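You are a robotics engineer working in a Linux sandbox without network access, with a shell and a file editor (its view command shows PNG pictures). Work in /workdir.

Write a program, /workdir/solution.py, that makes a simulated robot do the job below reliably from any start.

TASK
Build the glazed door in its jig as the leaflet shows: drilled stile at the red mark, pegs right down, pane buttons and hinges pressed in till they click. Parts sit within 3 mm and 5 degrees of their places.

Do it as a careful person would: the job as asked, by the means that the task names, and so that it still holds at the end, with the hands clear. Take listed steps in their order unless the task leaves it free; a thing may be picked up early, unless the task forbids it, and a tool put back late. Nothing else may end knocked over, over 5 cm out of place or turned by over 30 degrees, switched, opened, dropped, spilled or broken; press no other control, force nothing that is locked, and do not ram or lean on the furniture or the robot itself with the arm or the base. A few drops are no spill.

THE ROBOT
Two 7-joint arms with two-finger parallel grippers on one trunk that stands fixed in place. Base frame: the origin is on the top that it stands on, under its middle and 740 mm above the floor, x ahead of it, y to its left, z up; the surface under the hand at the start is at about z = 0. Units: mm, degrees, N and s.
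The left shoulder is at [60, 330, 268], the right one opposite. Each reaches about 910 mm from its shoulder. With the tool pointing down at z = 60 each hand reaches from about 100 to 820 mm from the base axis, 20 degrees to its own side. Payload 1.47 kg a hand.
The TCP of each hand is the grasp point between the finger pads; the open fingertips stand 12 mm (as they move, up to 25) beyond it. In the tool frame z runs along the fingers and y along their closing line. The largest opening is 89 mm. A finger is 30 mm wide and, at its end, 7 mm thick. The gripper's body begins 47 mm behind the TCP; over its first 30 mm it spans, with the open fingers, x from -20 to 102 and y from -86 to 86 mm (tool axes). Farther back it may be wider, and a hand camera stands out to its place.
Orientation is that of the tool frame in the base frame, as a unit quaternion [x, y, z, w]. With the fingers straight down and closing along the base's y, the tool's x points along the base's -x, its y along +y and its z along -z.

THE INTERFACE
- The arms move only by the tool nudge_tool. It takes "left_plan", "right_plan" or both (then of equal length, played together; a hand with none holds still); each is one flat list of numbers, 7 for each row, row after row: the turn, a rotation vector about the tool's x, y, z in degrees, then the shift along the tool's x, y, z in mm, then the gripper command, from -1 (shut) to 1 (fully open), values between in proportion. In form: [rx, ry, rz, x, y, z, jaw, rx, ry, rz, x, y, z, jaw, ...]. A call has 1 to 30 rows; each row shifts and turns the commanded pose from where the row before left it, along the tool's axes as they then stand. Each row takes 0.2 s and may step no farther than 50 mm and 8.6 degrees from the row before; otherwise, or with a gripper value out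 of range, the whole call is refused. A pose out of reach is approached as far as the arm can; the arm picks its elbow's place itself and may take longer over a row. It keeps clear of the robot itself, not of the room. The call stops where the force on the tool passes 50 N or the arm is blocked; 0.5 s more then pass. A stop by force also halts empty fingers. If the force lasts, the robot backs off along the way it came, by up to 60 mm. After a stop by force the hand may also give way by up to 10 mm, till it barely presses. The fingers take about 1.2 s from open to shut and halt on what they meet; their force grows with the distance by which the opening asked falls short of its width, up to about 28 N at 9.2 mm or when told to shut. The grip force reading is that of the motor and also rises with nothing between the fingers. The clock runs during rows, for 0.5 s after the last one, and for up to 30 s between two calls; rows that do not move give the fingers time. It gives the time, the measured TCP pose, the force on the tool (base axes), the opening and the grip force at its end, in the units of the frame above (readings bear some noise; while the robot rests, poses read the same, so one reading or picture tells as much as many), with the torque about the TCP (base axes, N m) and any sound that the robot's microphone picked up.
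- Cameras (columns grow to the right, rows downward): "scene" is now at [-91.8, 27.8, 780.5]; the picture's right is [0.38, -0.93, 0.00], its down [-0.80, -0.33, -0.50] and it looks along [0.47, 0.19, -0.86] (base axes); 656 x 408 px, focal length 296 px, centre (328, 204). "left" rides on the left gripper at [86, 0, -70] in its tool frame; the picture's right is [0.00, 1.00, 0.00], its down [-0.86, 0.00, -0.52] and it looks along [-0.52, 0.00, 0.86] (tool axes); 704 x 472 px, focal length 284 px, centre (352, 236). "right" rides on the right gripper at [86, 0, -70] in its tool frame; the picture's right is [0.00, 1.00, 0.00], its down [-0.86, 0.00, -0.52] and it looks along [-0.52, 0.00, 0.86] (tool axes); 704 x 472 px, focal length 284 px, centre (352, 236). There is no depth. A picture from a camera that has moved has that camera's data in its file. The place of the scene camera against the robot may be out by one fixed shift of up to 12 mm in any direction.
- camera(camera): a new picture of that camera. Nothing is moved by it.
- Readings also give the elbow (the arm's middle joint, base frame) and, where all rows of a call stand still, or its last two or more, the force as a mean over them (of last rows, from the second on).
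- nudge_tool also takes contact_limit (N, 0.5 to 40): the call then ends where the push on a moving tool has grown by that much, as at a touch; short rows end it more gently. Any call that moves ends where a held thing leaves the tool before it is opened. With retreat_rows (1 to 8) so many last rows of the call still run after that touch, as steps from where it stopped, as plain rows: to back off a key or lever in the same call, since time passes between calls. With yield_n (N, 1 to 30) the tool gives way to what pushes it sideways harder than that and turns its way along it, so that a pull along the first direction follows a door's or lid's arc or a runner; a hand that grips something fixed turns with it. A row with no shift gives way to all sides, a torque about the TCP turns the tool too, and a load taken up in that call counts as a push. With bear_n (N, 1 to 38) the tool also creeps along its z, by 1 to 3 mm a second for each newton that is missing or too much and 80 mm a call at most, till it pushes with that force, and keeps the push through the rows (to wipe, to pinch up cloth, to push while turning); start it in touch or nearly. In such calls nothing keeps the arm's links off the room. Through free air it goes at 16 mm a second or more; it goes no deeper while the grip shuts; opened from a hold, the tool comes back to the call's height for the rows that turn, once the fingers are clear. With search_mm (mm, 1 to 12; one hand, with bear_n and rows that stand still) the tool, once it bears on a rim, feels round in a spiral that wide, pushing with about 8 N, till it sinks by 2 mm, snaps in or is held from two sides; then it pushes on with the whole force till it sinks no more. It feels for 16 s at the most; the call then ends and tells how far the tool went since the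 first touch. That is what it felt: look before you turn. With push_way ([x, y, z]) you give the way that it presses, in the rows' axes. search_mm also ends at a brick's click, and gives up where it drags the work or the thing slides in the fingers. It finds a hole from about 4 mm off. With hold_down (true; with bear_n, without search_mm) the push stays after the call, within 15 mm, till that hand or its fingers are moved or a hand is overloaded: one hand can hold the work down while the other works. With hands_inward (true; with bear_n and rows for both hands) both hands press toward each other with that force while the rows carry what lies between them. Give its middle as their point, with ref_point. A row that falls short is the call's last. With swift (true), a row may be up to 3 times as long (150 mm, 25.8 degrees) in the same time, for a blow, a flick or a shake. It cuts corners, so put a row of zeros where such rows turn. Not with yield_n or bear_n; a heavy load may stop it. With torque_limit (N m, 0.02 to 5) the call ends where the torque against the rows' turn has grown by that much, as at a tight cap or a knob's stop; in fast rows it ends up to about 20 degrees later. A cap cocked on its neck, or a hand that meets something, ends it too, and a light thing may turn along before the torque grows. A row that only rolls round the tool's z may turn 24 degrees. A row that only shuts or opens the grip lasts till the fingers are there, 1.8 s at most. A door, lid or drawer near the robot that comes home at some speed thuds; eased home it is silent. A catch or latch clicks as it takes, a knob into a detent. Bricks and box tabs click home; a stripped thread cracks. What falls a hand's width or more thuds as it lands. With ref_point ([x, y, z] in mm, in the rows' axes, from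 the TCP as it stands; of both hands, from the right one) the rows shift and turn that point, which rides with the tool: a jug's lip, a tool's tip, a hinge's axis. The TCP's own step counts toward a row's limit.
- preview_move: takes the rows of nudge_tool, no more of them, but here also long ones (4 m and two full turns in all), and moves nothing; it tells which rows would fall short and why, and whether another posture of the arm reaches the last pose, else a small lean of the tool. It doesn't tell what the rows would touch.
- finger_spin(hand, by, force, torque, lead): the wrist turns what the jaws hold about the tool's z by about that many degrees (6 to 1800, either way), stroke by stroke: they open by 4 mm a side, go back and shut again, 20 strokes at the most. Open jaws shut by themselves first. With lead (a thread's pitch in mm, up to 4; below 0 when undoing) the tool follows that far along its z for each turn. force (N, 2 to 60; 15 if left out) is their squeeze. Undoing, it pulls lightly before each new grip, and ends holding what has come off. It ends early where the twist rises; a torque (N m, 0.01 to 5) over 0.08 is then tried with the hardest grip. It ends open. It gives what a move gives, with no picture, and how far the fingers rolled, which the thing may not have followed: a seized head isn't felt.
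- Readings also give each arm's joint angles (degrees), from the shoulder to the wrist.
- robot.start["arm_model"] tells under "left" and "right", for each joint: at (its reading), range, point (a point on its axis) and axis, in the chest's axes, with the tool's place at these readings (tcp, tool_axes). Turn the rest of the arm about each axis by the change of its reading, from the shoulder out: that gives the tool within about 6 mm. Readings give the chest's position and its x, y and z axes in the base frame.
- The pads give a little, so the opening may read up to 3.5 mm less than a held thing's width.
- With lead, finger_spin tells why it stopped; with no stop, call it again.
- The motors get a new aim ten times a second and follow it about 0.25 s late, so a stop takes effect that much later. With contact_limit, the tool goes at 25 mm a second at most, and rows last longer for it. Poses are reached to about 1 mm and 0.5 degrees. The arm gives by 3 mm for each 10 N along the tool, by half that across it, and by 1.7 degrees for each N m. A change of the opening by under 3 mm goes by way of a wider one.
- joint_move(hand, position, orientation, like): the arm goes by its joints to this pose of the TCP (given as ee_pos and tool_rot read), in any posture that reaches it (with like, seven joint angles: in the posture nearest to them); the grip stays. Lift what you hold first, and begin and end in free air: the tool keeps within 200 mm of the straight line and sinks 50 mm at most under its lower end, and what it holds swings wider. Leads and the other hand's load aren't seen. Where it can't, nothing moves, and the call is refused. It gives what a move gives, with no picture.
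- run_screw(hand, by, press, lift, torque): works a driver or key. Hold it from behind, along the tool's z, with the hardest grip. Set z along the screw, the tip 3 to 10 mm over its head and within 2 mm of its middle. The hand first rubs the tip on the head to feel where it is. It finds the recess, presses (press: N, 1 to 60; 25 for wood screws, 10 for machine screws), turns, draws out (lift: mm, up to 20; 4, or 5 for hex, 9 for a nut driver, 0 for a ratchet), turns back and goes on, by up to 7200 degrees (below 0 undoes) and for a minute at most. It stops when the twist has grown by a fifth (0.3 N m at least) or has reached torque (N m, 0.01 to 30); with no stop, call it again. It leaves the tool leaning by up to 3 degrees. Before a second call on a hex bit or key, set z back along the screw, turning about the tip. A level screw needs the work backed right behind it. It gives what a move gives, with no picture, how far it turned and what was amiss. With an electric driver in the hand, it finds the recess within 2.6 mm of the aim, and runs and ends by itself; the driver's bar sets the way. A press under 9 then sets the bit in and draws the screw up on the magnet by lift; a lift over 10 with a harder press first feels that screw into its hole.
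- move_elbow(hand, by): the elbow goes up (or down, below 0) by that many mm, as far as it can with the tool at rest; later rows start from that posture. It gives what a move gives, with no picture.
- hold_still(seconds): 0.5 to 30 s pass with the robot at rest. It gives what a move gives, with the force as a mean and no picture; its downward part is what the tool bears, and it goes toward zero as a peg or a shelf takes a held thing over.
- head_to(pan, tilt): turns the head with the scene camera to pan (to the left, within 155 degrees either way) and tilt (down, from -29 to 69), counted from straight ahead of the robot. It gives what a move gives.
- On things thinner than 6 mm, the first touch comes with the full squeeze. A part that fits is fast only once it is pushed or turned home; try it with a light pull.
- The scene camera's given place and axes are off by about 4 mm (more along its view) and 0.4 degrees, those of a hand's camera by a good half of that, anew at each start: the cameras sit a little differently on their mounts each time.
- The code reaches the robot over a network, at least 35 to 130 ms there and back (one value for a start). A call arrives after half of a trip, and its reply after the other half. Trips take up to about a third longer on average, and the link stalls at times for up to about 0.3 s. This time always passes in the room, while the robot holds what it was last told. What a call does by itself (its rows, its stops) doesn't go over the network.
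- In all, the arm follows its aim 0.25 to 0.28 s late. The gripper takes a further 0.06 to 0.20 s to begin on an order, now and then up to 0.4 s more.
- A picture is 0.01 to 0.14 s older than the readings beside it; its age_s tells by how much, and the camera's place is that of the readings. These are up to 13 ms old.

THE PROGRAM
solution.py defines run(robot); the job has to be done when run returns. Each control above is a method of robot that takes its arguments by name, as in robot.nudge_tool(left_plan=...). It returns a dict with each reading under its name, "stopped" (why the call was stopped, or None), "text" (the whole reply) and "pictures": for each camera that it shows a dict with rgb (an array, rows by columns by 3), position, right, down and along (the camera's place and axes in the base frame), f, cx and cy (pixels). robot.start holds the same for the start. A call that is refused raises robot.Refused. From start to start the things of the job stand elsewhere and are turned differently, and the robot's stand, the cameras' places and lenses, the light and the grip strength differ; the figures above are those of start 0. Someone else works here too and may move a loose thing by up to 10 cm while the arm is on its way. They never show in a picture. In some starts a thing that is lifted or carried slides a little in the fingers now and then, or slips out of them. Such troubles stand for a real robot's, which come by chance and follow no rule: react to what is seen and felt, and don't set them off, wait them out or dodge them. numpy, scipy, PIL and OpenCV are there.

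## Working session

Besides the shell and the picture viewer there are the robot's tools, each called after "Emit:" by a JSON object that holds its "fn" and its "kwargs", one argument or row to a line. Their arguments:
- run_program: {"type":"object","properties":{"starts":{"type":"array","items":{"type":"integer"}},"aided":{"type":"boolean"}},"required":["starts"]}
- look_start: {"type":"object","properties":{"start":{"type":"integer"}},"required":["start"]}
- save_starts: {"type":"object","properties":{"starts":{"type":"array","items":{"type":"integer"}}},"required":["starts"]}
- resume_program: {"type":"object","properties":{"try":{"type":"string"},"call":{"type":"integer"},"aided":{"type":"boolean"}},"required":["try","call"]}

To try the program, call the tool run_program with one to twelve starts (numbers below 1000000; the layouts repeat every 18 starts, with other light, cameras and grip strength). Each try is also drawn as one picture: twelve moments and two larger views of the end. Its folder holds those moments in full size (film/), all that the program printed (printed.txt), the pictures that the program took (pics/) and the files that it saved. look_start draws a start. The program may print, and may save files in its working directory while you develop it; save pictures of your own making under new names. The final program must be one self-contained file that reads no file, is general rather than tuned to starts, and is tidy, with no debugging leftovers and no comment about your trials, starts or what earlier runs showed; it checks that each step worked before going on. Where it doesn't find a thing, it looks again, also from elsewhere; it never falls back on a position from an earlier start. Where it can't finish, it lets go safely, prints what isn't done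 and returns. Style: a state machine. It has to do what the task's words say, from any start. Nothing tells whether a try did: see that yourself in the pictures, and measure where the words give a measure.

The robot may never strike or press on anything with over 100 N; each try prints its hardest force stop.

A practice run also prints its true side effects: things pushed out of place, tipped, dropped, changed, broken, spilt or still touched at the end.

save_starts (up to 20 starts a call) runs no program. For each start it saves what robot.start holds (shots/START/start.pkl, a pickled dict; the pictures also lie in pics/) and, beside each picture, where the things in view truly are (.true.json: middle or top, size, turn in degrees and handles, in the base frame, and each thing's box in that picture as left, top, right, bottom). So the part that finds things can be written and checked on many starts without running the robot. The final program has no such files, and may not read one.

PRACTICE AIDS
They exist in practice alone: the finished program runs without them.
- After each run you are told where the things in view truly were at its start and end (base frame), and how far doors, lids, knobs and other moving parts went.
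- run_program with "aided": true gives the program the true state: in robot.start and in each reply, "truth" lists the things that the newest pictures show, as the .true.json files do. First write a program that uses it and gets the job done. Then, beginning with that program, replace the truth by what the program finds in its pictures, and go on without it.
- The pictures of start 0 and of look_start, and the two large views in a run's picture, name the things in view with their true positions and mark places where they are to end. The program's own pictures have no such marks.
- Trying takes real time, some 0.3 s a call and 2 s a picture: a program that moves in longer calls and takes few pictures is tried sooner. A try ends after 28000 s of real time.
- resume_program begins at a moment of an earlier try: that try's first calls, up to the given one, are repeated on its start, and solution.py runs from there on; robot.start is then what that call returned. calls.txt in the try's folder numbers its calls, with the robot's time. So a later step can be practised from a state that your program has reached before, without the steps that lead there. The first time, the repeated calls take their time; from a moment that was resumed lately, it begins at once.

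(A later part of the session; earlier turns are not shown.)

View /workdir/view/sheet0.png

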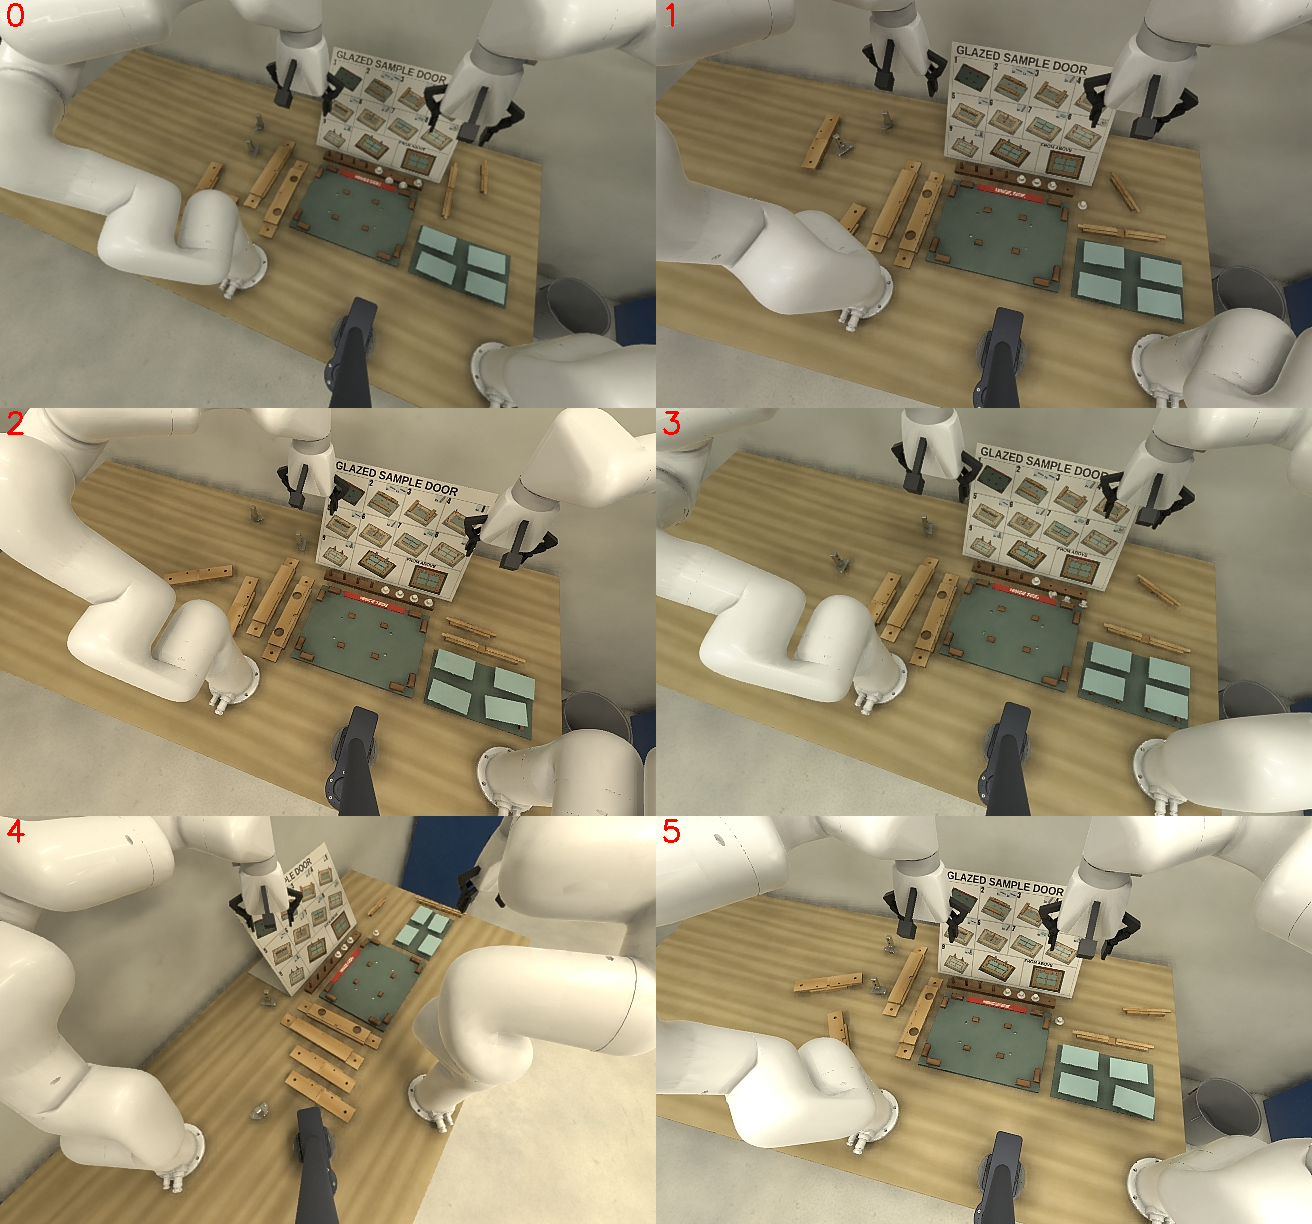

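View /workdir/view/sheet1.png

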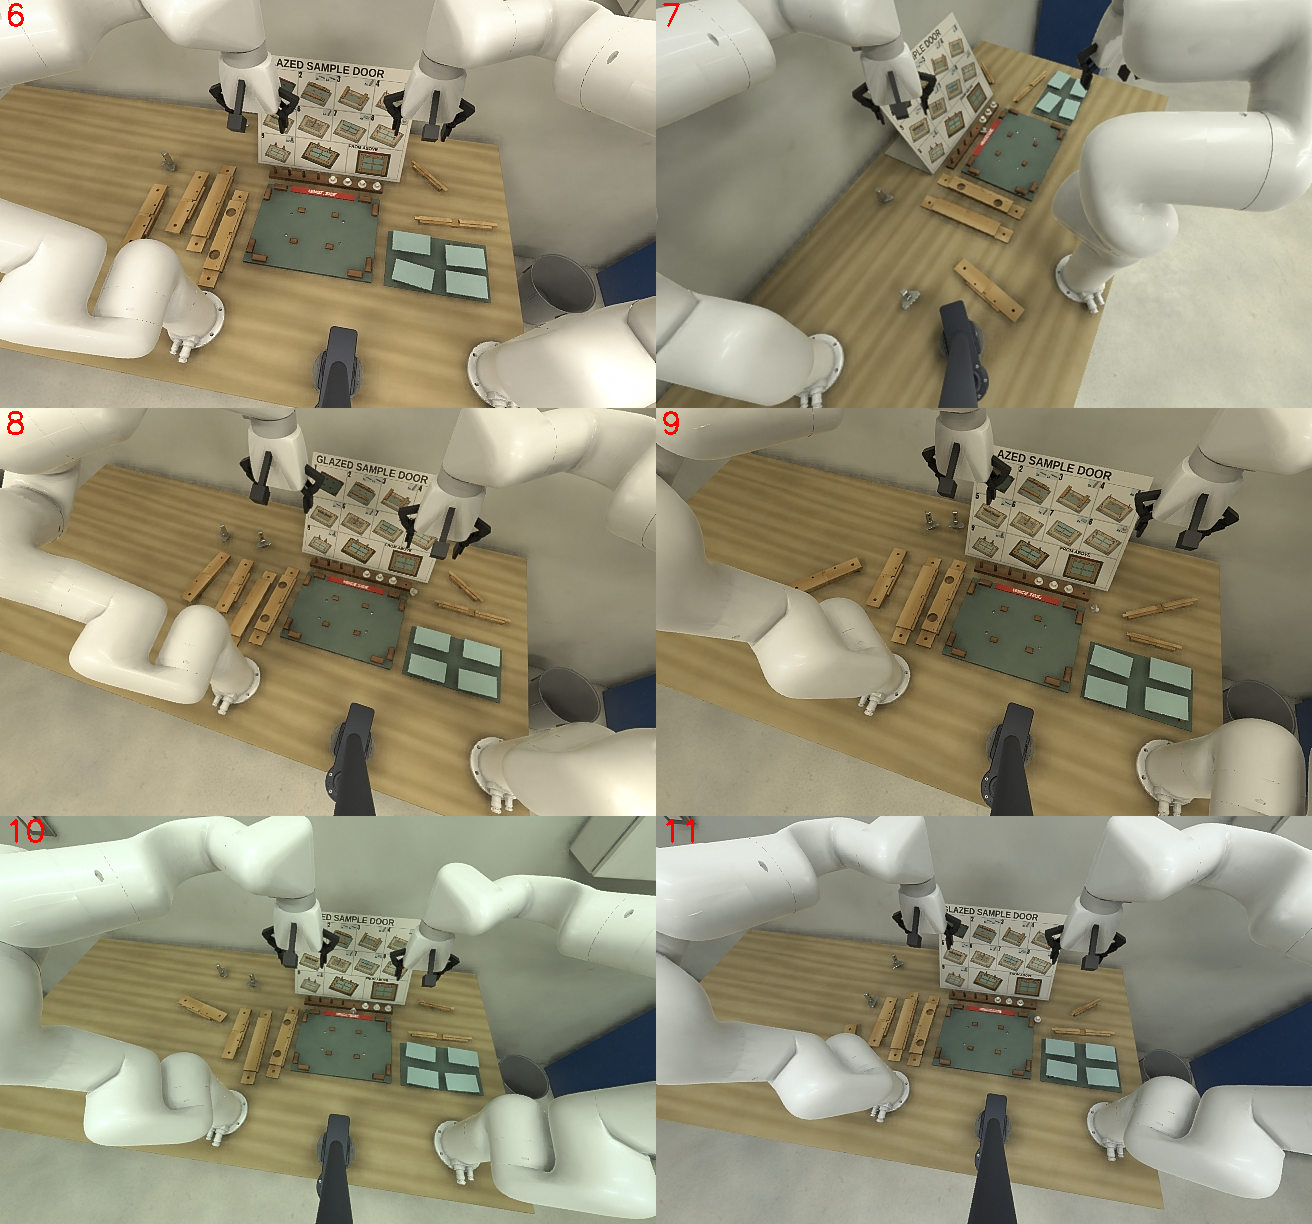

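View /workdir/view/sheet2.png

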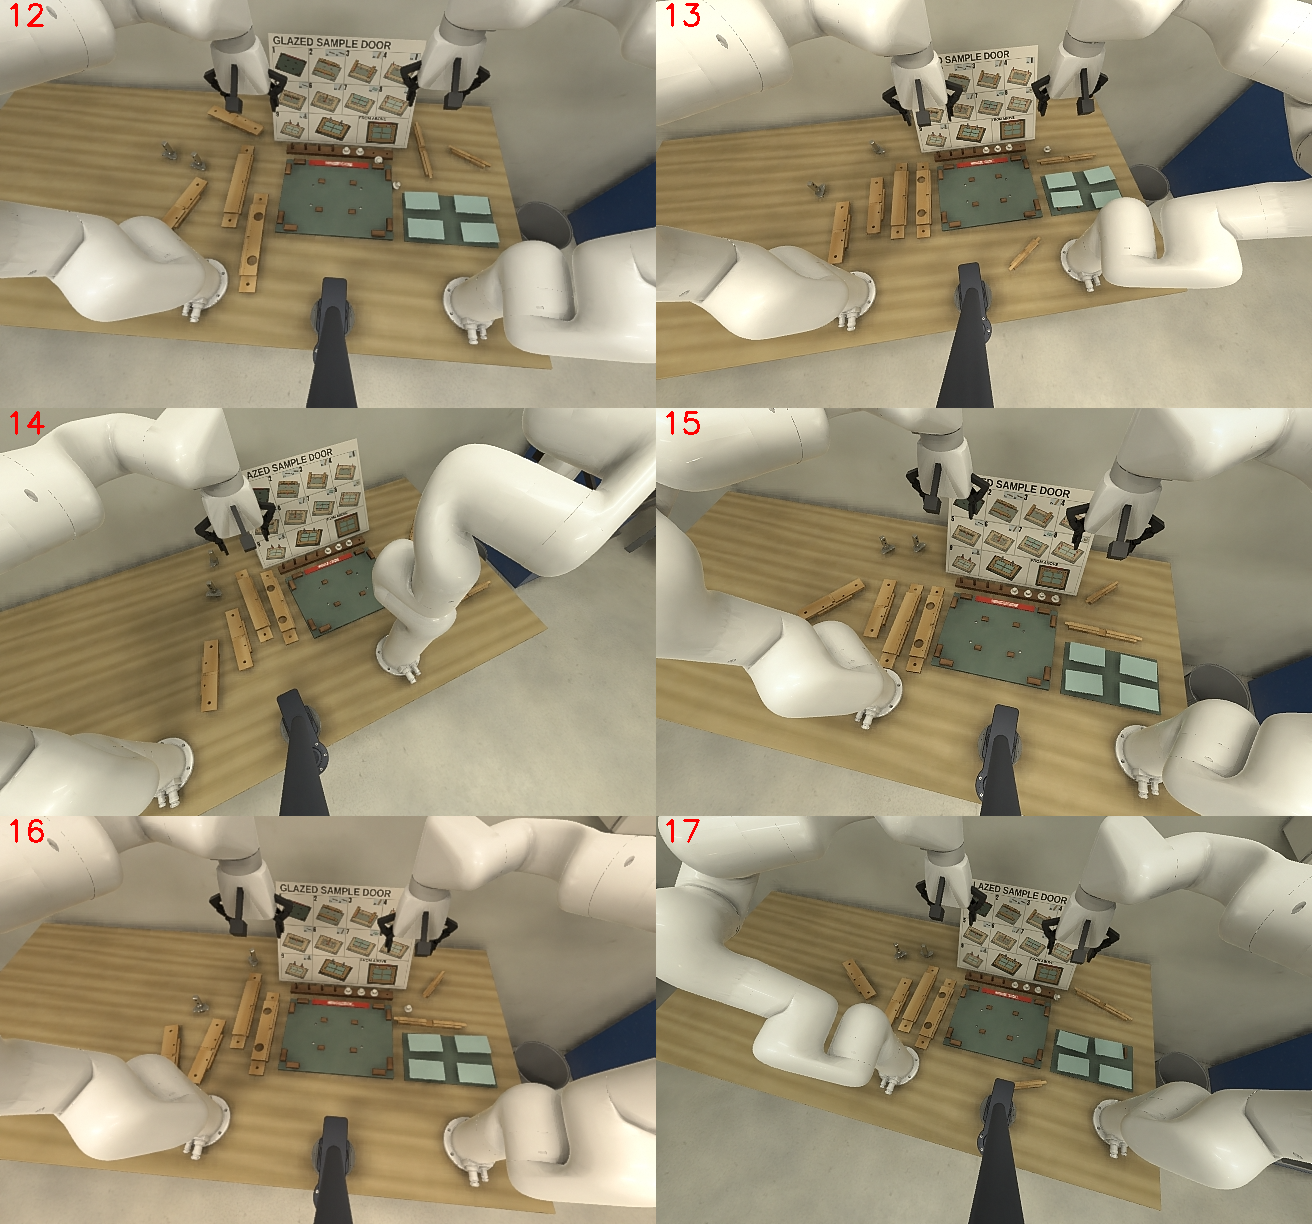

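```bash
cd /workdir; cat > dev/tr.py <<'E'
import json
for s in range(18):
    th={}
    for c in ['scene','left','right']:
        for t in json.load(open(f'shots/{s}/pics/000_{c}.true.json'))['things']:
            th[(t['name'],tuple(t['centre']))]=t
    out=[];seen={}
    for k in sorted(th):
        n=k[0]; seen[n]=seen.get(n,0)+1
        if n in('corner peg','frosted pane') and seen[n]>1: continue
        n=''.join(w[:4].capitalize() for w in n.split())
        out.append(f"{n}({k[1][0]:.0f},{k[1][1]:.0f},{k[1][2]:.0f};{th[k]['yaw']:.0f}"+(f",t{th[k]['tilt']}" if th[k]['tilt'] else '')+")")
    print(s,' '.join(out))
E
python3 dev/tr.py; grep -h hinge view/truth.txt | grep -v stile | head; grep -v -e peg -e pane -e stile -e rail -e bar -e == view/truth.txt | head
```

```text
0 CornPeg(490,131,21;-90) DoorRail(133,468,9;-180) DoorRail(222,564,9;7) DrilHingStil(296,327,9;-177) FrosPane(241,-271,16;-90) LongGlazBar(505,-135,9;-178) PaneButt(467,48,10;4,t42) PaneButt(490,89,17;-90) PlaiStil(363,404,9;0) ShorGlazBar(593,-226,9;7)
1 CornPeg(440,81,21;-90) DoorRail(158,442,9;-9) DoorRail(433,632,9;-174) DrilHingStil(272,266,9;0) FrosPane(189,-320,16;-87) LongGlazBar(347,-231,9;-84) PaneButt(440,-3,17;-90) PaneButt(440,39,17;-90) PlaiStil(293,344,9;-1) ShorGlazBar(471,-236,9;34)
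2 CornPeg(440,81,21;-90) DoorRail(251,411,9;5) DoorRail(306,580,9;120) DrilHingStil(274,267,9;0) FrosPane(193,-183,16;-95) LongGlazBar(351,-245,9;-92) PaneButt(440,-3,17;-90) PaneButt(440,39,17;-90) PlaiStil(323,337,9;0) ShorGlazBar(402,-209,9;-94)
3 CornPeg(440,81,21;-90) DoorRail(240,422,9;-1) DrilHingStil(254,262,9;3) FrosPane(205,-181,16;-90) LongGlazBar(358,-267,9;-92) PaneButt(408,-54,10;-119,t38) PaneButt(414,-14,10;24,t38) PaneButt(440,39,17;-90) PlaiStil(292,351,9;-2) ShorGlazBar(517,-288,9;-120)
4 CornPeg(483,-73,21;-45) DoorRail(124,-36,9;46) DoorRail(198,-58,9;45) DrilHingStil(330,-131,9;-132) FrosPane(583,-531,16;-46) LongGlazBar(782,-654,9;-131) PaneButt(602,-192,17;-45) PaneButt(631,-221,17;-45) PlaiStil(289,-70,9;45) ShorGlazBar(831,-402,9;-47)
5 CornPeg(490,131,21;-90) DoorRail(219,497,9;33) DoorRail(394,624,9;-66) DrilHingStil(357,317,9;180) FrosPane(241,-277,16;-97) LongGlazBar(403,-220,9;-89) PaneButt(490,47,17;-90) PaneButt(490,89,17;-90) PlaiStil(474,402,9;0) ShorGlazBar(525,-310,9;101)
6 CornPeg(490,131,21;-90) DoorRail(290,558,9;1) DoorRail(353,464,9;-1) DrilHingStil(274,332,9;0) FrosPane(241,-271,16;-90) LongGlazBar(412,-252,9;94) PaneButt(490,47,17;-90) PaneButt(490,89,17;-90) PlaiStil(355,396,9;0) ShorGlazBar(556,-181,9;48)
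7 CornPeg(518,-108,21;-45) DoorRail(100,-91,9;-149) DoorRail(243,-444,9;143) DrilHingStil(378,-159,9;45) FrosPane(623,-570,16;-41) LongGlazBar(784,-482,9;-56) PaneButt(621,-247,10;-110,t38) PaneButt(667,-257,17;-45) PlaiStil(318,-97,9;47) ShorGlazBar(908,-353,9;-178)
8 CornPeg(490,131,21;-90) DoorRail(328,463,9;2) DoorRail(331,571,9;171) DrilHingStil(307,320,9;-2) FrosPane(240,-267,16;-87) LongGlazBar(456,-236,9;-91) PaneButt(490,47,17;-90) PaneButt(490,89,17;-90) PlaiStil(270,390,9;178) ShorGlazBar(540,-211,9;-128)
9 CornPeg(440,81,21;-90) DoorRail(274,616,9;138) DoorRail(326,445,9;3) DrilHingStil(305,270,9;0) FrosPane(187,-182,16;-89) LongGlazBar(458,-287,9;122) PaneButt(440,-3,17;-90) PaneButt(440,39,17;-90) PlaiStil(293,339,9;2) ShorGlazBar(354,-278,9;91)
10 CornPeg(490,31,21;-90) DoorRail(319,377,9;0) DoorRail(397,541,9;-108) DrilHingStil(318,213,9;-3) FrosPane(239,-362,16;-87) LongGlazBar(400,-313,9;-89) PaneButt(465,-11,12;85,t94) PaneButt(490,-53,17;-90) PlaiStil(288,298,9;2) ShorGlazBar(532,-311,9;81)
11 CornPeg(440,81,21;-90) DoorRail(162,512,9;12) DoorRail(291,428,9;1) DrilHingStil(288,283,9;180) FrosPane(197,-318,16;-87) LongGlazBar(354,-267,9;-85) PaneButt(440,-3,17;-90) PaneButt(440,39,17;-90) PlaiStil(295,353,9;3) ShorGlazBar(458,-282,9;128)
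12 CornPeg(490,31,21;-90) DoorRail(261,440,9;-21) DoorRail(592,358,9;66) DrilHingStil(186,224,9;-177) FrosPane(245,-379,16;-88) LongGlazBar(517,-249,9;8) PaneButt(490,-53,17;-90) PaneButt(490,-11,17;-90) PlaiStil(355,296,9;0) ShorGlazBar(500,-388,9;-120)
13 CornPeg(490,-69,21;-90) DoorRail(253,377,9;-1) DoorRail(331,271,9;-1) DrilHingStil(337,119,9;-2) FrosPane(237,-470,16;-92) LongGlazBar(416,-388,9;-90) PaneButt(490,-153,17;-90) PaneButt(490,-111,17;-90) PlaiStil(346,196,9;-3) ShorGlazBar(101,-166,9;-53)
14 CornPeg(490,-269,21;-90) DoorRail(236,178,9;164) DoorRail(305,69,9;-4) DrilHingStil(366,-77,9;-3) FrosPane(239,-539,16;-93) LongGlazBar(135,-632,9;92) PaneButt(490,-353,17;-90) PaneButt(490,-311,17;-90) PlaiStil(406,-6,9;-1) ShorGlazBar(450,-651,9;-44)
15 CornPeg(440,81,21;-90) DoorRail(290,571,9;-40) DoorRail(298,415,9;5) DrilHingStil(271,264,9;3) FrosPane(191,-321,16;-90) LongGlazBar(360,-229,9;-91) PaneButt(440,-3,17;-90) PaneButt(440,39,17;-90) PlaiStil(265,337,9;1) ShorGlazBar(497,-224,9;136)
16 CornPeg(490,31,21;-90) DoorRail(221,478,9;15) DoorRail(250,376,9;-5) DrilHingStil(329,225,9;0) FrosPane(241,-371,16;-90) LongGlazBar(397,-262,9;-91) PaneButt(490,-53,17;-90) PaneButt(490,-11,17;-90) PlaiStil(404,298,9;1) ShorGlazBar(545,-289,9;146)
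17 CornPeg(440,81,21;-90) DoorRail(265,422,9;0) DoorRail(321,600,9;-128) DrilHingStil(269,275,9;-3) FrosPane(191,-321,16;-90) LongGlazBar(442,-271,9;-111) PaneButt(440,-3,17;-90) PaneButt(440,39,17;-90) PlaiStil(309,354,9;-2) ShorGlazBar(97,-59,9;111)
```

```bash
cd /workdir; cat > dev/geo.py <<'E'
import numpy as np, pickle, json, cv2, glob, os
def ray(c,u,v):
    d=np.array(c['along'])+np.array(c['right'])*(u-c['cx'])/c['f']+np.array(c['down'])*(v-c['cy'])/c['f']
    return np.array(c['position'],float),d/np.linalg.norm(d)
def tri(obs):
    A=np.zeros((3,3));b=np.zeros(3)
    for c,u,v in obs:
        o,d=ray(c,u,v);M=np.eye(3)-np.outer(d,d);A+=M;b+=M@o
    return np.linalg.solve(A,b)
def onz(c,u,v,z):
    o,d=ray(c,u,v);return o+d*(z-o[2])/d[2]
def proj(c,P):
    P=np.asarray(P,float)-np.array(c['position'])
    z=P@np.array(c['along'])
    return np.stack([c['cx']+c['f']*(P@np.array(c['right']))/z,c['cy']+c['f']*(P@np.array(c['down']))/z],-1)
def load(p):
    c=json.load(open(p[:-4]+'.json'));c['rgb']=cv2.imread(p)[:,:,::-1].copy()
    for k in('position','right','down','along'):c[k]=np.array(c[k])
    return c
def ortho(c,x0,x1,y0,y1,z,s=3):
    "x up, y left"
    xs=np.arange(x1,x0,-1/s);ys=np.arange(y1,y0,-1/s)
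    Y,X=np.meshgrid(ys,xs)
    uv=proj(c,np.stack([X,Y,np.full_like(X,z)],-1)).astype(np.float32)-0.5
    return cv2.remap(c['rgb'],uv[...,0],uv[...,1],cv2.INTER_CUBIC)
def save(p,rgb): cv2.imwrite(p,np.ascontiguousarray(rgb[:,:,::-1]) if rgb.ndim==3 else rgb)
E
cd dev; python3 -c "
from geo import *
d=pickle.load(open('../shots/0/start.pkl','rb'))['pictures']
L,R,S=d['left'],d['right'],d['scene']
print(tri([(R,323,223),(L,118,237)]))
print(tri([(S,316,147),(L,383,236)]))
print(tri([(S,334,47),(R,679,449)]))
print(onz(L,383,236,5),onz(R,323,223,5))
print(onz(L,353,197,6),onz(R,356,183,6),onz(S,289,227,6),onz(S,400,268,6))
"
```

```text
[ 525.61529309 -101.87233082    1.45000486]
[509.03847374 315.50508306  21.32738136]
[688.31977301 328.67319463 259.97963243]
[520.18305793 316.92223801   5.        ] [ 524.53373393 -101.45387943    5.        ]
[454.04828632 269.78304131   6.        ] [455.2985481  -48.04652002   6.        ] [212.92598209 274.2550683    6.        ] [215.83617144 -55.4247539    6.        ]
```

```bash
cd /workdir; cat > dev/lib0.py <<'E'
import numpy as np, cv2, time, pickle, os, sys
from scipy.spatial.transform import Rotation as Rot
def down(yaw, pitch=0, roll=0):
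    return (Rot.from_euler('z',yaw,degrees=True)*Rot.from_euler('y',-pitch,degrees=True)*Rot.from_euler('x',roll,degrees=True)*Rot.from_quat([0,1,0,0])).as_matrix()
class Arm:
    def __init__(s,robot,h):
        s.r=robot;s.h=h;s.jaw=1;s.upd(robot.start)
    def upd(s,d):
        s.d=d;s.p=np.array(d[s.h+'_ee_pos'],float);s.R=Rot.from_quat(d[s.h+'_tool_rot']).as_matrix();return d
    def rows(s,p,R,step=30,turn=7,jaw=None):
        if jaw is not None: s.jaw=jaw
        p=np.array(p,float);rv=Rot.from_matrix(s.R.T@R).as_rotvec()
        n=int(max(1,np.ceil(np.linalg.norm(p-s.p)/step),np.ceil(np.degrees(np.linalg.norm(rv))/turn)))
        out=[]
        for i in range(n):
            Ri=s.R@Rot.from_rotvec(rv*i/n).as_matrix()
            out.append([*np.degrees(rv/n),*(Ri.T@(p-s.p)/n),s.jaw])
        return out
    def go(s,p,R=None,step=30,turn=7,jaw=None,**k):
        if R is None:R=s.R
        rows=s.rows(p,R,step,turn,jaw)
        for i in range(0,len(rows),30):
            d=s.upd(s.r.nudge_tool(**{s.h+'_plan':[float(x) for r in rows[i:i+30] for x in r]},**k))
            if d['stopped']:break
        print(s.h,'t',d['time'],'go',np.round(p,1),'err',np.round(s.p-p,1),np.round(np.degrees(Rot.from_matrix(s.R@R.T).as_rotvec()),2),'F',d[s.h+'_ft_force'],'w',d[s.h+'_grip_width'],d[s.h+'_joint angles'],d['stopped'],list(d['pictures']))
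        return d
    def grip(s,j):
        s.jaw=j
        d=s.upd(s.r.nudge_tool(**{s.h+'_plan':[0,0,0,0,0,0,j]}))
        print('grip',j,d['time'],d[s.h+'_grip_width'],d[s.h+'_gripper_force'],d[s.h+'_ft_force'],s.p)
        return d
    def pic(s):
        return s.r.camera(camera=s.h)['pictures'][s.h]
E
cat dev/lib0.py > solution.py; cat >> solution.py <<'E'
def run(robot):
    print(os.getcwd(), [a for a in dir(robot) if not a.startswith('_')])
    L=Arm(robot,'left');R=Arm(robot,'right')
    t0=time.time()
    d=R.go([350,-300,300],down(0))
    print(d['text'],time.time()-t0)
    n=np.array([-0.85,0,0.53]);up=np.array([0.53,0,0.85])
    for h in (80,200):
        for y in (215,110,5):
            T=down(0,27)
            cam=np.array([525,y,0])+up*h+n*160
            L.go(cam-T@np.array([86,0,-70]),T)
            t0=time.time()
            L.pic(); print('pic',time.time()-t0)
    L.go([350,110,200],down(0))
    T=down(0,-31)
    for x,y,z in [(335,110,230),(320,360,220),(270,520,220),(480,440,160),(560,470,160),(470,190,160),(470,30,160)]:
        L.go(np.array([x,y,z])-T@np.array([86,0,-70]),T) if x!=470 else L.go([x,y,80],down(0))
        d=robot.camera(camera='left')
    print(d['text'])
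    L.go([350,350,250],down(0))
    for x,y,z in [(290,-200,200),(520,-200,190)]:
        R.go(np.array([x,y,z])-T@np.array([86,0,-70]),T)
        R.pic()
    R.go([250,-200,60],down(0));R.pic()
    print(robot.preview_move(right_plan=[0,0,0,-700,0,0,1])['text'])
    print(robot.preview_move(right_plan=[0,0,170,0,0,0,1,0,0,170,0,0,0,1]))
E
```

```text
(no output)
```

Emit:
{"fn": "run_program", "kwargs": {
  "starts": [0],
  "aided": true
}}

```text
start 0: the program ran to its end; ended at 41 s after 37 calls; force stops 0; side effects: none; picture: runs/003_start0/film.png
truly, at the start (base frame, mm): drilled hinge stile middle [296.0, 327.0, 9.0], turned -177.0 degrees; plain stile middle [363.0, 404.0, 9.0], turned 0.0 degrees; door rail middle [133.0, 468.0, 9.0], turned -180.0 degrees; door rail middle [222.0, 564.0, 9.0], turned 7.0 degrees; long glazing bar middle [505.0, -135.0, 9.0], turned -178.0 degrees; short glazing bar middle [593.0, -226.0, 9.0], turned 7.0 degrees; corner peg middle [490.0, 257.0, 21.0], turned -90.0 degrees; frosted pane middle [244.0, -144.0, 16.0], turned -94.0 degrees; corner peg middle [490.0, 215.0, 21.0], turned -90.0 degrees; frosted pane middle [241.0, -271.0, 16.0], turned -90.0 degrees; corner peg middle [490.0, 173.0, 21.0], turned -90.0 degrees; frosted pane middle [323.0, -132.0, 16.0], turned -92.0 degrees; corner peg middle [490.0, 131.0, 21.0], turned -90.0 degrees; frosted pane middle [317.0, -264.0, 16.0], turned -87.0 degrees; pane button middle [490.0, 89.0, 17.0], turned -90.0 degrees; pane button middle [467.0, 48.0, 10.0], turned 4.0 degrees
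truly, at the end (base frame, mm): drilled hinge stile middle [296.0, 327.0, 9.0], turned -177.0 degrees; plain stile middle [363.0, 404.0, 9.0], turned 0.0 degrees; door rail middle [133.0, 468.0, 9.0], turned -180.0 degrees; long glazing bar middle [505.0, -139.0, 9.0], turned 180.0 degrees; short glazing bar middle [593.0, -226.0, 9.0], turned 7.0 degrees; frosted pane middle [244.0, -144.0, 16.0], turned -94.0 degrees; corner peg middle [490.0, 215.0, 21.0], turned -90.0 degrees; frosted pane middle [241.0, -271.0, 16.0], turned -90.0 degrees; corner peg middle [490.0, 173.0, 21.0], turned -90.0 degrees; frosted pane middle [323.0, -132.0, 16.0], turned -92.0 degrees; corner peg middle [490.0, 131.0, 21.0], turned -90.0 degrees; frosted pane middle [317.0, -264.0, 16.0], turned -87.0 degrees; pane button middle [490.0, 89.0, 17.0], turned -90.0 degrees; pane button middle [467.0, 48.0, 10.0], turned 4.0 degrees; pane button middle [467.0, 3.0, 10.0], turned -109.0 degrees; pane button middle [490.0, -37.0, 17.0], turned -90.0 degrees
2.3, 176.5, -2.4, 33.6, -144.1] None []
right hand would fall short: row 1 (row 1: the arm is stretched; short by 178.0 mm and 0.0 degrees; no clear posture reaches the last pose from here)
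{'stopped': None, 'text': 'every row is in reach', 'every row is in reach': '', 'truth': [{'name': 'drilled hinge stile', 'centre': [296.0, 327.0, 9.0], 'size': [280.0, 46.0, 18.0], 'yaw': -177.0, 'tilt': 0, 'foot_top_z': [0.0, 18.0]}, {'name': 'plain stile', 'centre': [363.0, 404.0, 9.0], 'size': [280.0, 46.0, 18.0], 'yaw': 0.0, 'tilt': 0, 'foot_top_z': [0.0, 18.0]}, {'name': 'door rail', 'centre': [133.0, 468.0, 9.0], 'size': [200.0, 46.0, 18.0], 'yaw': -180.0, 'tilt': 0, 'foot_top_z': [0.0, 18.0]}, {'name': 'door rail', 'centre': [222.0, 564.0, 9.0], 'size': [200.0, 46.0, 18.0], 'yaw': 7.0, 'tilt': 0, 'foot_top_z': [0.0, 18.0]}, {'name': 'long glazing bar', 'centre': [505.0, -139.0, 9.0], 'size': [215.0, 20.0, 18.0], 'yaw': 180.0, 'tilt': 0, 'foot_top_z': [0.0, 18.0]}, {'name': 'short glazing bar', 'centre': [593.0, -226.0, 9.0], 'size': [135.0, 20.0, 18.0], 'yaw': 7.0, 'tilt': 0, 'foot_top_z': [0.0, 18.0]}, {'name': 'frosted pane', 'centre': [244.0, -144.0, 16.0], 'size': [94.0, 54.0, 4.0], 'yaw': -94.0, 'tilt': 0, 'foot_top_z': [14.0, 18.0]}, {'name': 'corner peg', 'centre': [490.0, 215.0, 21.0], 'size': [8.0, 8.0, 34.0], 'yaw': -90.0, 'tilt': 0, 'foot_top_z': [4.0, 38.0]}, {'name': 'frosted pane', 'centre': [241.0, -271.0, 16.0], 'size': [94.0, 54.0, 4.0], 'yaw': -90.0, 'tilt': 0, 'foot_top_z': [14.0, 18.0]}, {'name': 'corner peg', 'centre': [490.0, 173.0, 21.0], 'size': [8.0, 8.0, 34.0], 'yaw': -90.0, 'tilt': 0, 'foot_top_z': [4.0, 38.0]}, {'name': 'frosted pane', 'centre': [323.0, -132.0, 16.0], 'size': [94.0, 54.0, 4.0], 'yaw': -92.0, 'tilt': 0, 'foot_top_z': [14.0, 18.0]}, {'name': 'corner peg', 'centre': [490.0, 131.0, 21.0], 'size': [8.0, 8.0, 34.0], 'yaw': -90.0, 'tilt': 0, 'foot_top_z': [4.0, 38.0]}, {'name': 'frosted pane', 'centre': [317.0, -264.0, 16.0],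 'size': [94.0, 54.0, 4.0], 'yaw': -87.0, 'tilt': 0, 'foot_top_z': [14.0, 18.0]}, {'name': 'pane button', 'centre': [490.0, 89.0, 17.0], 'size': [24.0, 24.0, 22.0], 'yaw': -90.0, 'tilt': 0, 'foot_top_z': [6.0, 28.0]}, {'name': 'pane button', 'centre': [467.0, 48.0, 10.0], 'size': [24.0, 24.0, 22.0], 'yaw': 4.0, 'tilt': 42, 'foot_top_z': [-6.0, 27.0]}, {'name': 'pane button', 'centre': [467.0, 3.0, 10.0], 'size': [24.0, 24.0, 22.0], 'yaw': -109.0, 'tilt': 40, 'foot_top_z': [-9.0, 29.0]}], 'pictures': {}}
```

```bash
cd /workdir; ls runs/003_start0 runs/003_start0/pics; cut -c1-330 runs/003_start0/printed.txt; head -20 runs/003_start0/calls.txt | cut -c1-200
```

```text
runs/003_start0:
calls.txt
film
film.png
pics
printed.txt
solution.py

runs/003_start0/pics:
000_left.json
000_left.png
000_right.json
000_right.png
000_scene.json
000_scene.png
003_left.json
003_left.png
006_left.json
006_left.png
008_left.json
008_left.png
010_left.json
010_left.png
013_left.json
013_left.png
015_left.json
015_left.png
019_left.json
019_left.png
021_left.json
021_left.png
023_left.json
023_left.png
026_left.json
026_left.png
028_left.json
028_left.png
030_left.json
030_left.png
033_left.json
033_left.png
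037_right.json
037_right.png
039_right.json
039_right.png
041_right.json
041_right.png
/workdir/runs/003_start0 ['Refused', 'start']
right t 2.4 go [ 350 -300  300] err [-0.6 -0.8 -0.3] [0.11 0.   0.11] F [0.2, -0.4, -0.5] w 88.7 [25.3, -38.9, -14.4, 137.7, -9.0, 80.4, -164.6] None []
time: 2.4
left_ee_pos: [377.0, 268.3, 315.4]
left_tool_rot: [0.0, 1.0, 0.0, 0.0]
left_ft_force: [-0.4, -0.3, -0.1]
left_moment: [0.01, -0.02, -0.02]
left_grip_width: 88.9
left_gripper_force: 0.0
left_joint angles: [64.4, -41.8, -37.6, 129.5, -24.1, 86.3, -143.8]
left_elbow: [18.8, 492.3, 516.3]
right_ee_pos: [349.4, -300.8, 299.7]
right_tool_rot: [-0.001, 1.0, 0.001, 0.0]
right_ft_force: [0.2, -0.4, -0.5]
right_moment: [0.01, -0.02, 0.02]
right_grip_width: 88.7
right_gripper_force: 0.1
right_joint angles: [25.3, -38.9, -14.4, 137.7, -9.0, 80.4, -164.6]
right_elbow: [-65.7, -401.9, 526.9]
right joints allow a turn about the tool's z of: [360.0, -90.0]
chest position: [0.0, 0.1, 268.1]
chest axes: [[1.0, 0.0, 0.0], [0.0, 1.0, 0.0], [0.0, 0.0, 1.0]]
head pan, tilt: [22.2, 59.7] 1.768144130706787
left t 4.7 go [539.8 215.  129.5] err [0.9 1.1 0.2] [0.22 0.4  0.05] F [0.5, 0.7, -0.4] w 88.9 [74.9, 4.1, -61.9, 143.5, -17.3, 9.1, -149.7] None []
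pic 0.6461219787597656
left t 6.1 go [539.8 110.  129.5] err [-0.3 -1.8  0.1] [-0.11 -0.41 -0.03] F [0.2, 0.8, 1.2] w 88.9 [82.3, 13.6, -55.6, 135.6, -9.0, 12.5, -141.8] None []
pic 0.7201547622680664
left t 7.5 go [539.8   5.  129.5] err [-0.6  1.9  0.9] [-0.25  0.07  0.06] F [0.2, 0.2, 0.5] w 88.9 [82.3, 23.2, -46.6, 122.4, -1.5, 20.2, -137.4] None []
pic 0.5732653141021729
left t 9.9 go [603.4 215.  231.5] err [ 0.4 -1.7  0.9] [-0.08  0.18 -0.14] F [-0.4, -0.1, 1.0] w 88.9 [67.4, 1.7, -54.4, 125.2, -9.6, 28.0, -159.4] None []
pic 0.5599663257598877
left t 11.4 go [603.4 110.  231.5] err [ 0.2 -0.1 -1.1] [ 0.14 -0.29 -0.08] F [-0.1, 0.5, 0.3] w 88.9 [75.9, 11.7, -53.4, 117.7, -3.9, 30.4, -152.1] None []
pic 0.6999773979187012
left t 13.0 go [603.4   5.  231.5] err [-0.3 -0.9 -0.4] [ 0.14  0.18 -0.08] F [-0.2, 0.3, 0.3] w 88.9 [76.1, 23.4, -47.1, 103.7, 3.2, 37.3, -147.4] None []
pic 0.5736541748046875
left t 15.6 go [350 110 200] err [-0.4  1.1 -0.4] [-0.11 -0.46  0.  ] F [-0.2, 0.7, -0.2] w 88.9 [83.3, -26.2, -42.5, 140.5, -20.3, 60.7, -125.9] None []
left t 17.1 go [372.7 110.  125.7] err [ 0.  -0.3 -1.4] [-0.03  0.43 -0.11] F [-0.5, -0.1, 0.3] w 88.9 [81.1, 24.6, -59.5, 116.7, 30.4, 84.5, -174.2] None []
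left t 20.0 go [357.7 360.  115.7] err [-1.8  0.1  1.3] [-0.14 -0.15 -0.08] F [0.6, 0.9, 1.0] w 88.9 [-80.2, 9.5, 77.2, 133.3, -9.8, 76.0, -175.6] None []
left t 21.8 go [307.7 520.  115.7] err [ 0.4 -0.4  1.1] [ 0.03 -0.15  0.11] F [-0.1, 0.0, -1.1] w 88.9 [-111.2, 34.2, 89.6, 131.9, -39.8, 87.0, -175.4] None []
left t 24.0 go [517.7 440.   55.7] err [-0.2 -0.1 -2.3] [0.2  0.43 0.3 ] F [-0.4, 0.5, -0.1] w 88.9 [-54.9, 59.7, 63.1, 89.7, -46.1, 96.8, -160.8] None []
left t 26.2 go [597.7 470.   55.7] err [-31.5  -6.5   1.8] [0.   0.32 0.  ] F [0.4, -0.2, -0.1] w 88.9 [-45.3, 64.4, 58.4, 71.4, -47.0, 102.5, -167.5] stopped in row 3 (left hand): the arm was blocked (hand on something outside); the commanded pose is now the measured one []
left t 28.8 go [470 190  80] err [-0.1 -0.8  0.4] [0.23 0.11 0.11] F [0.2, 1.2, 0.4] w 88.9 [-59.5, 42.9, 82.4, 131.3, -53.9, 56.8, -122.6] None []
left t 30.6 go [470  30  80] err [0.3 1.1 0.1] [0.   0.11 0.11] F [0.1, 0.0, -0.3] w 88.9 [-26.6, 47.1, 71.9, 115.0, -53.0, 60.5, -108.8] None []
taken
left t 33.8 go [350 350 250] err [-0.1  0.6 -0.7] [-0.46 -0.46 -0.11] F [-0.1, 0.1, 0.7] w 88.9 [-110.5, 68.7, 131.7, 142.0, -44.4, 94.8, -138.1] None []
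right t 35.9 go [ 327.7 -200.    95.7] err [ 1.  -0.2 -0.2] [-0.09 -0.15 -0.33] F [0.3, -0.5, 0.1] w 88.7 [33.7, 3.7, -15.0, 136.3, 11.1, 70.1, -167.7] None []
right t 38.1 go [ 557.7 -200.    85.7] err [-0.9  1.1 -1. ] [-0.19  0.21  0.17] F [-0.1, -0.6, -1.0] w 88.7 [20.6, 44.2, -12.5, 77.3, 13.2, 90.7, -174.5] None []
right t 40.9 go [ 250 -200   60] err [-0.3 -1.1 -0.4] [ 0.11 -0.34 -0.11] F [-0.3, -0.1, -0.5] w 88.7 [35.9, -30.4, -2.3, 176.5, -2.4, 33.6, -144.1] None []
right hand would fall short: row 1 (row 1: the arm is stretched; short by 178.0 mm and 0.0 degrees; no clear posture reaches the last pose from here)
{'stopped': None, 'text': 'every row is in reach', 'every row is in reach': '', 'truth': [{'name': 'drilled hinge stile', 'centre': [296.0, 327.0, 9.0], 'size': [280.0, 46.0, 18.0], 'yaw': -177.0, 'tilt': 0, 'foot_top_z': [0.0, 18.0]}, {'name': 'plain stile', 'centre': [363.0, 404.0, 9.0], 'size': [280.0, 46.0, 18.0], 'yaw': 0.0
1 2.4 s nudge_tool
2 4.7 s nudge_tool
3 4.8 s camera
4 6.1 s nudge_tool
5 6.2 s camera
6 7.5 s nudge_tool
7 7.6 s camera
8 9.9 s nudge_tool
9 10.0 s camera
10 11.4 s nudge_tool
11 11.5 s camera
12 13.0 s nudge_tool
13 13.0 s camera
14 15.6 s nudge_tool
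15 17.1 s nudge_tool
16 17.2 s camera
17 20.0 s nudge_tool
18 20.1 s camera
19 21.8 s nudge_tool
20 21.9 s camera
```

View /workdir/runs/003_start0/film.png

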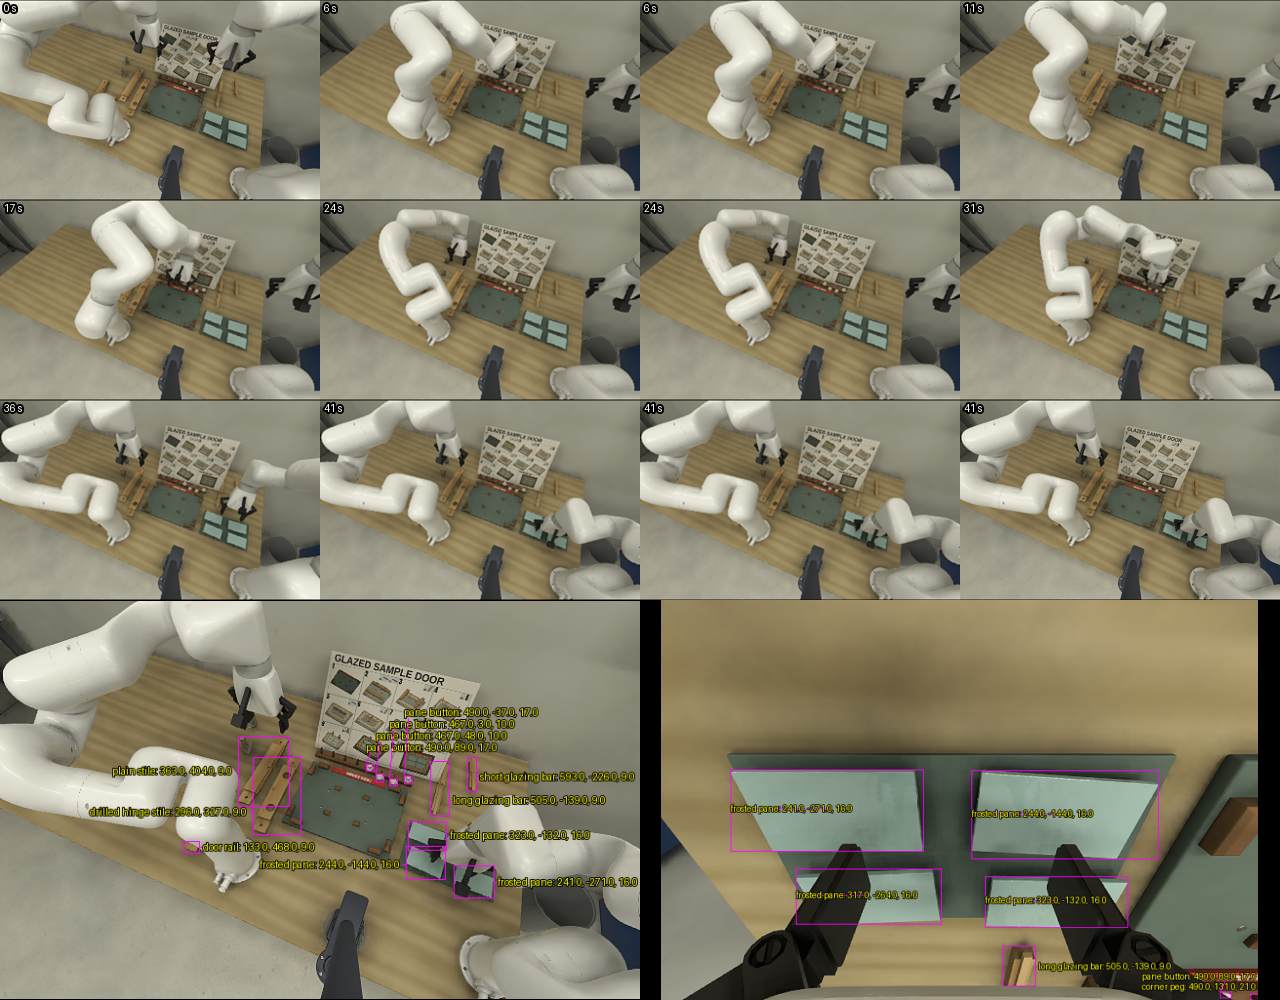

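```bash
cd /workdir/dev; python3 -c "
from geo import *
P='../runs/003_start0/pics/'
for n,a in enumerate([['010','003'],['013','006'],['015','008']]):
    save(f'../view/leaf{n}.png',np.vstack([cv2.resize(load(P+k+'_left.png')['rgb'][::-1,::-1],None,fx=2,fy=2,interpolation=cv2.INTER_CUBIC)[150:] for k in a]))
"
```

```text
(no output)
```

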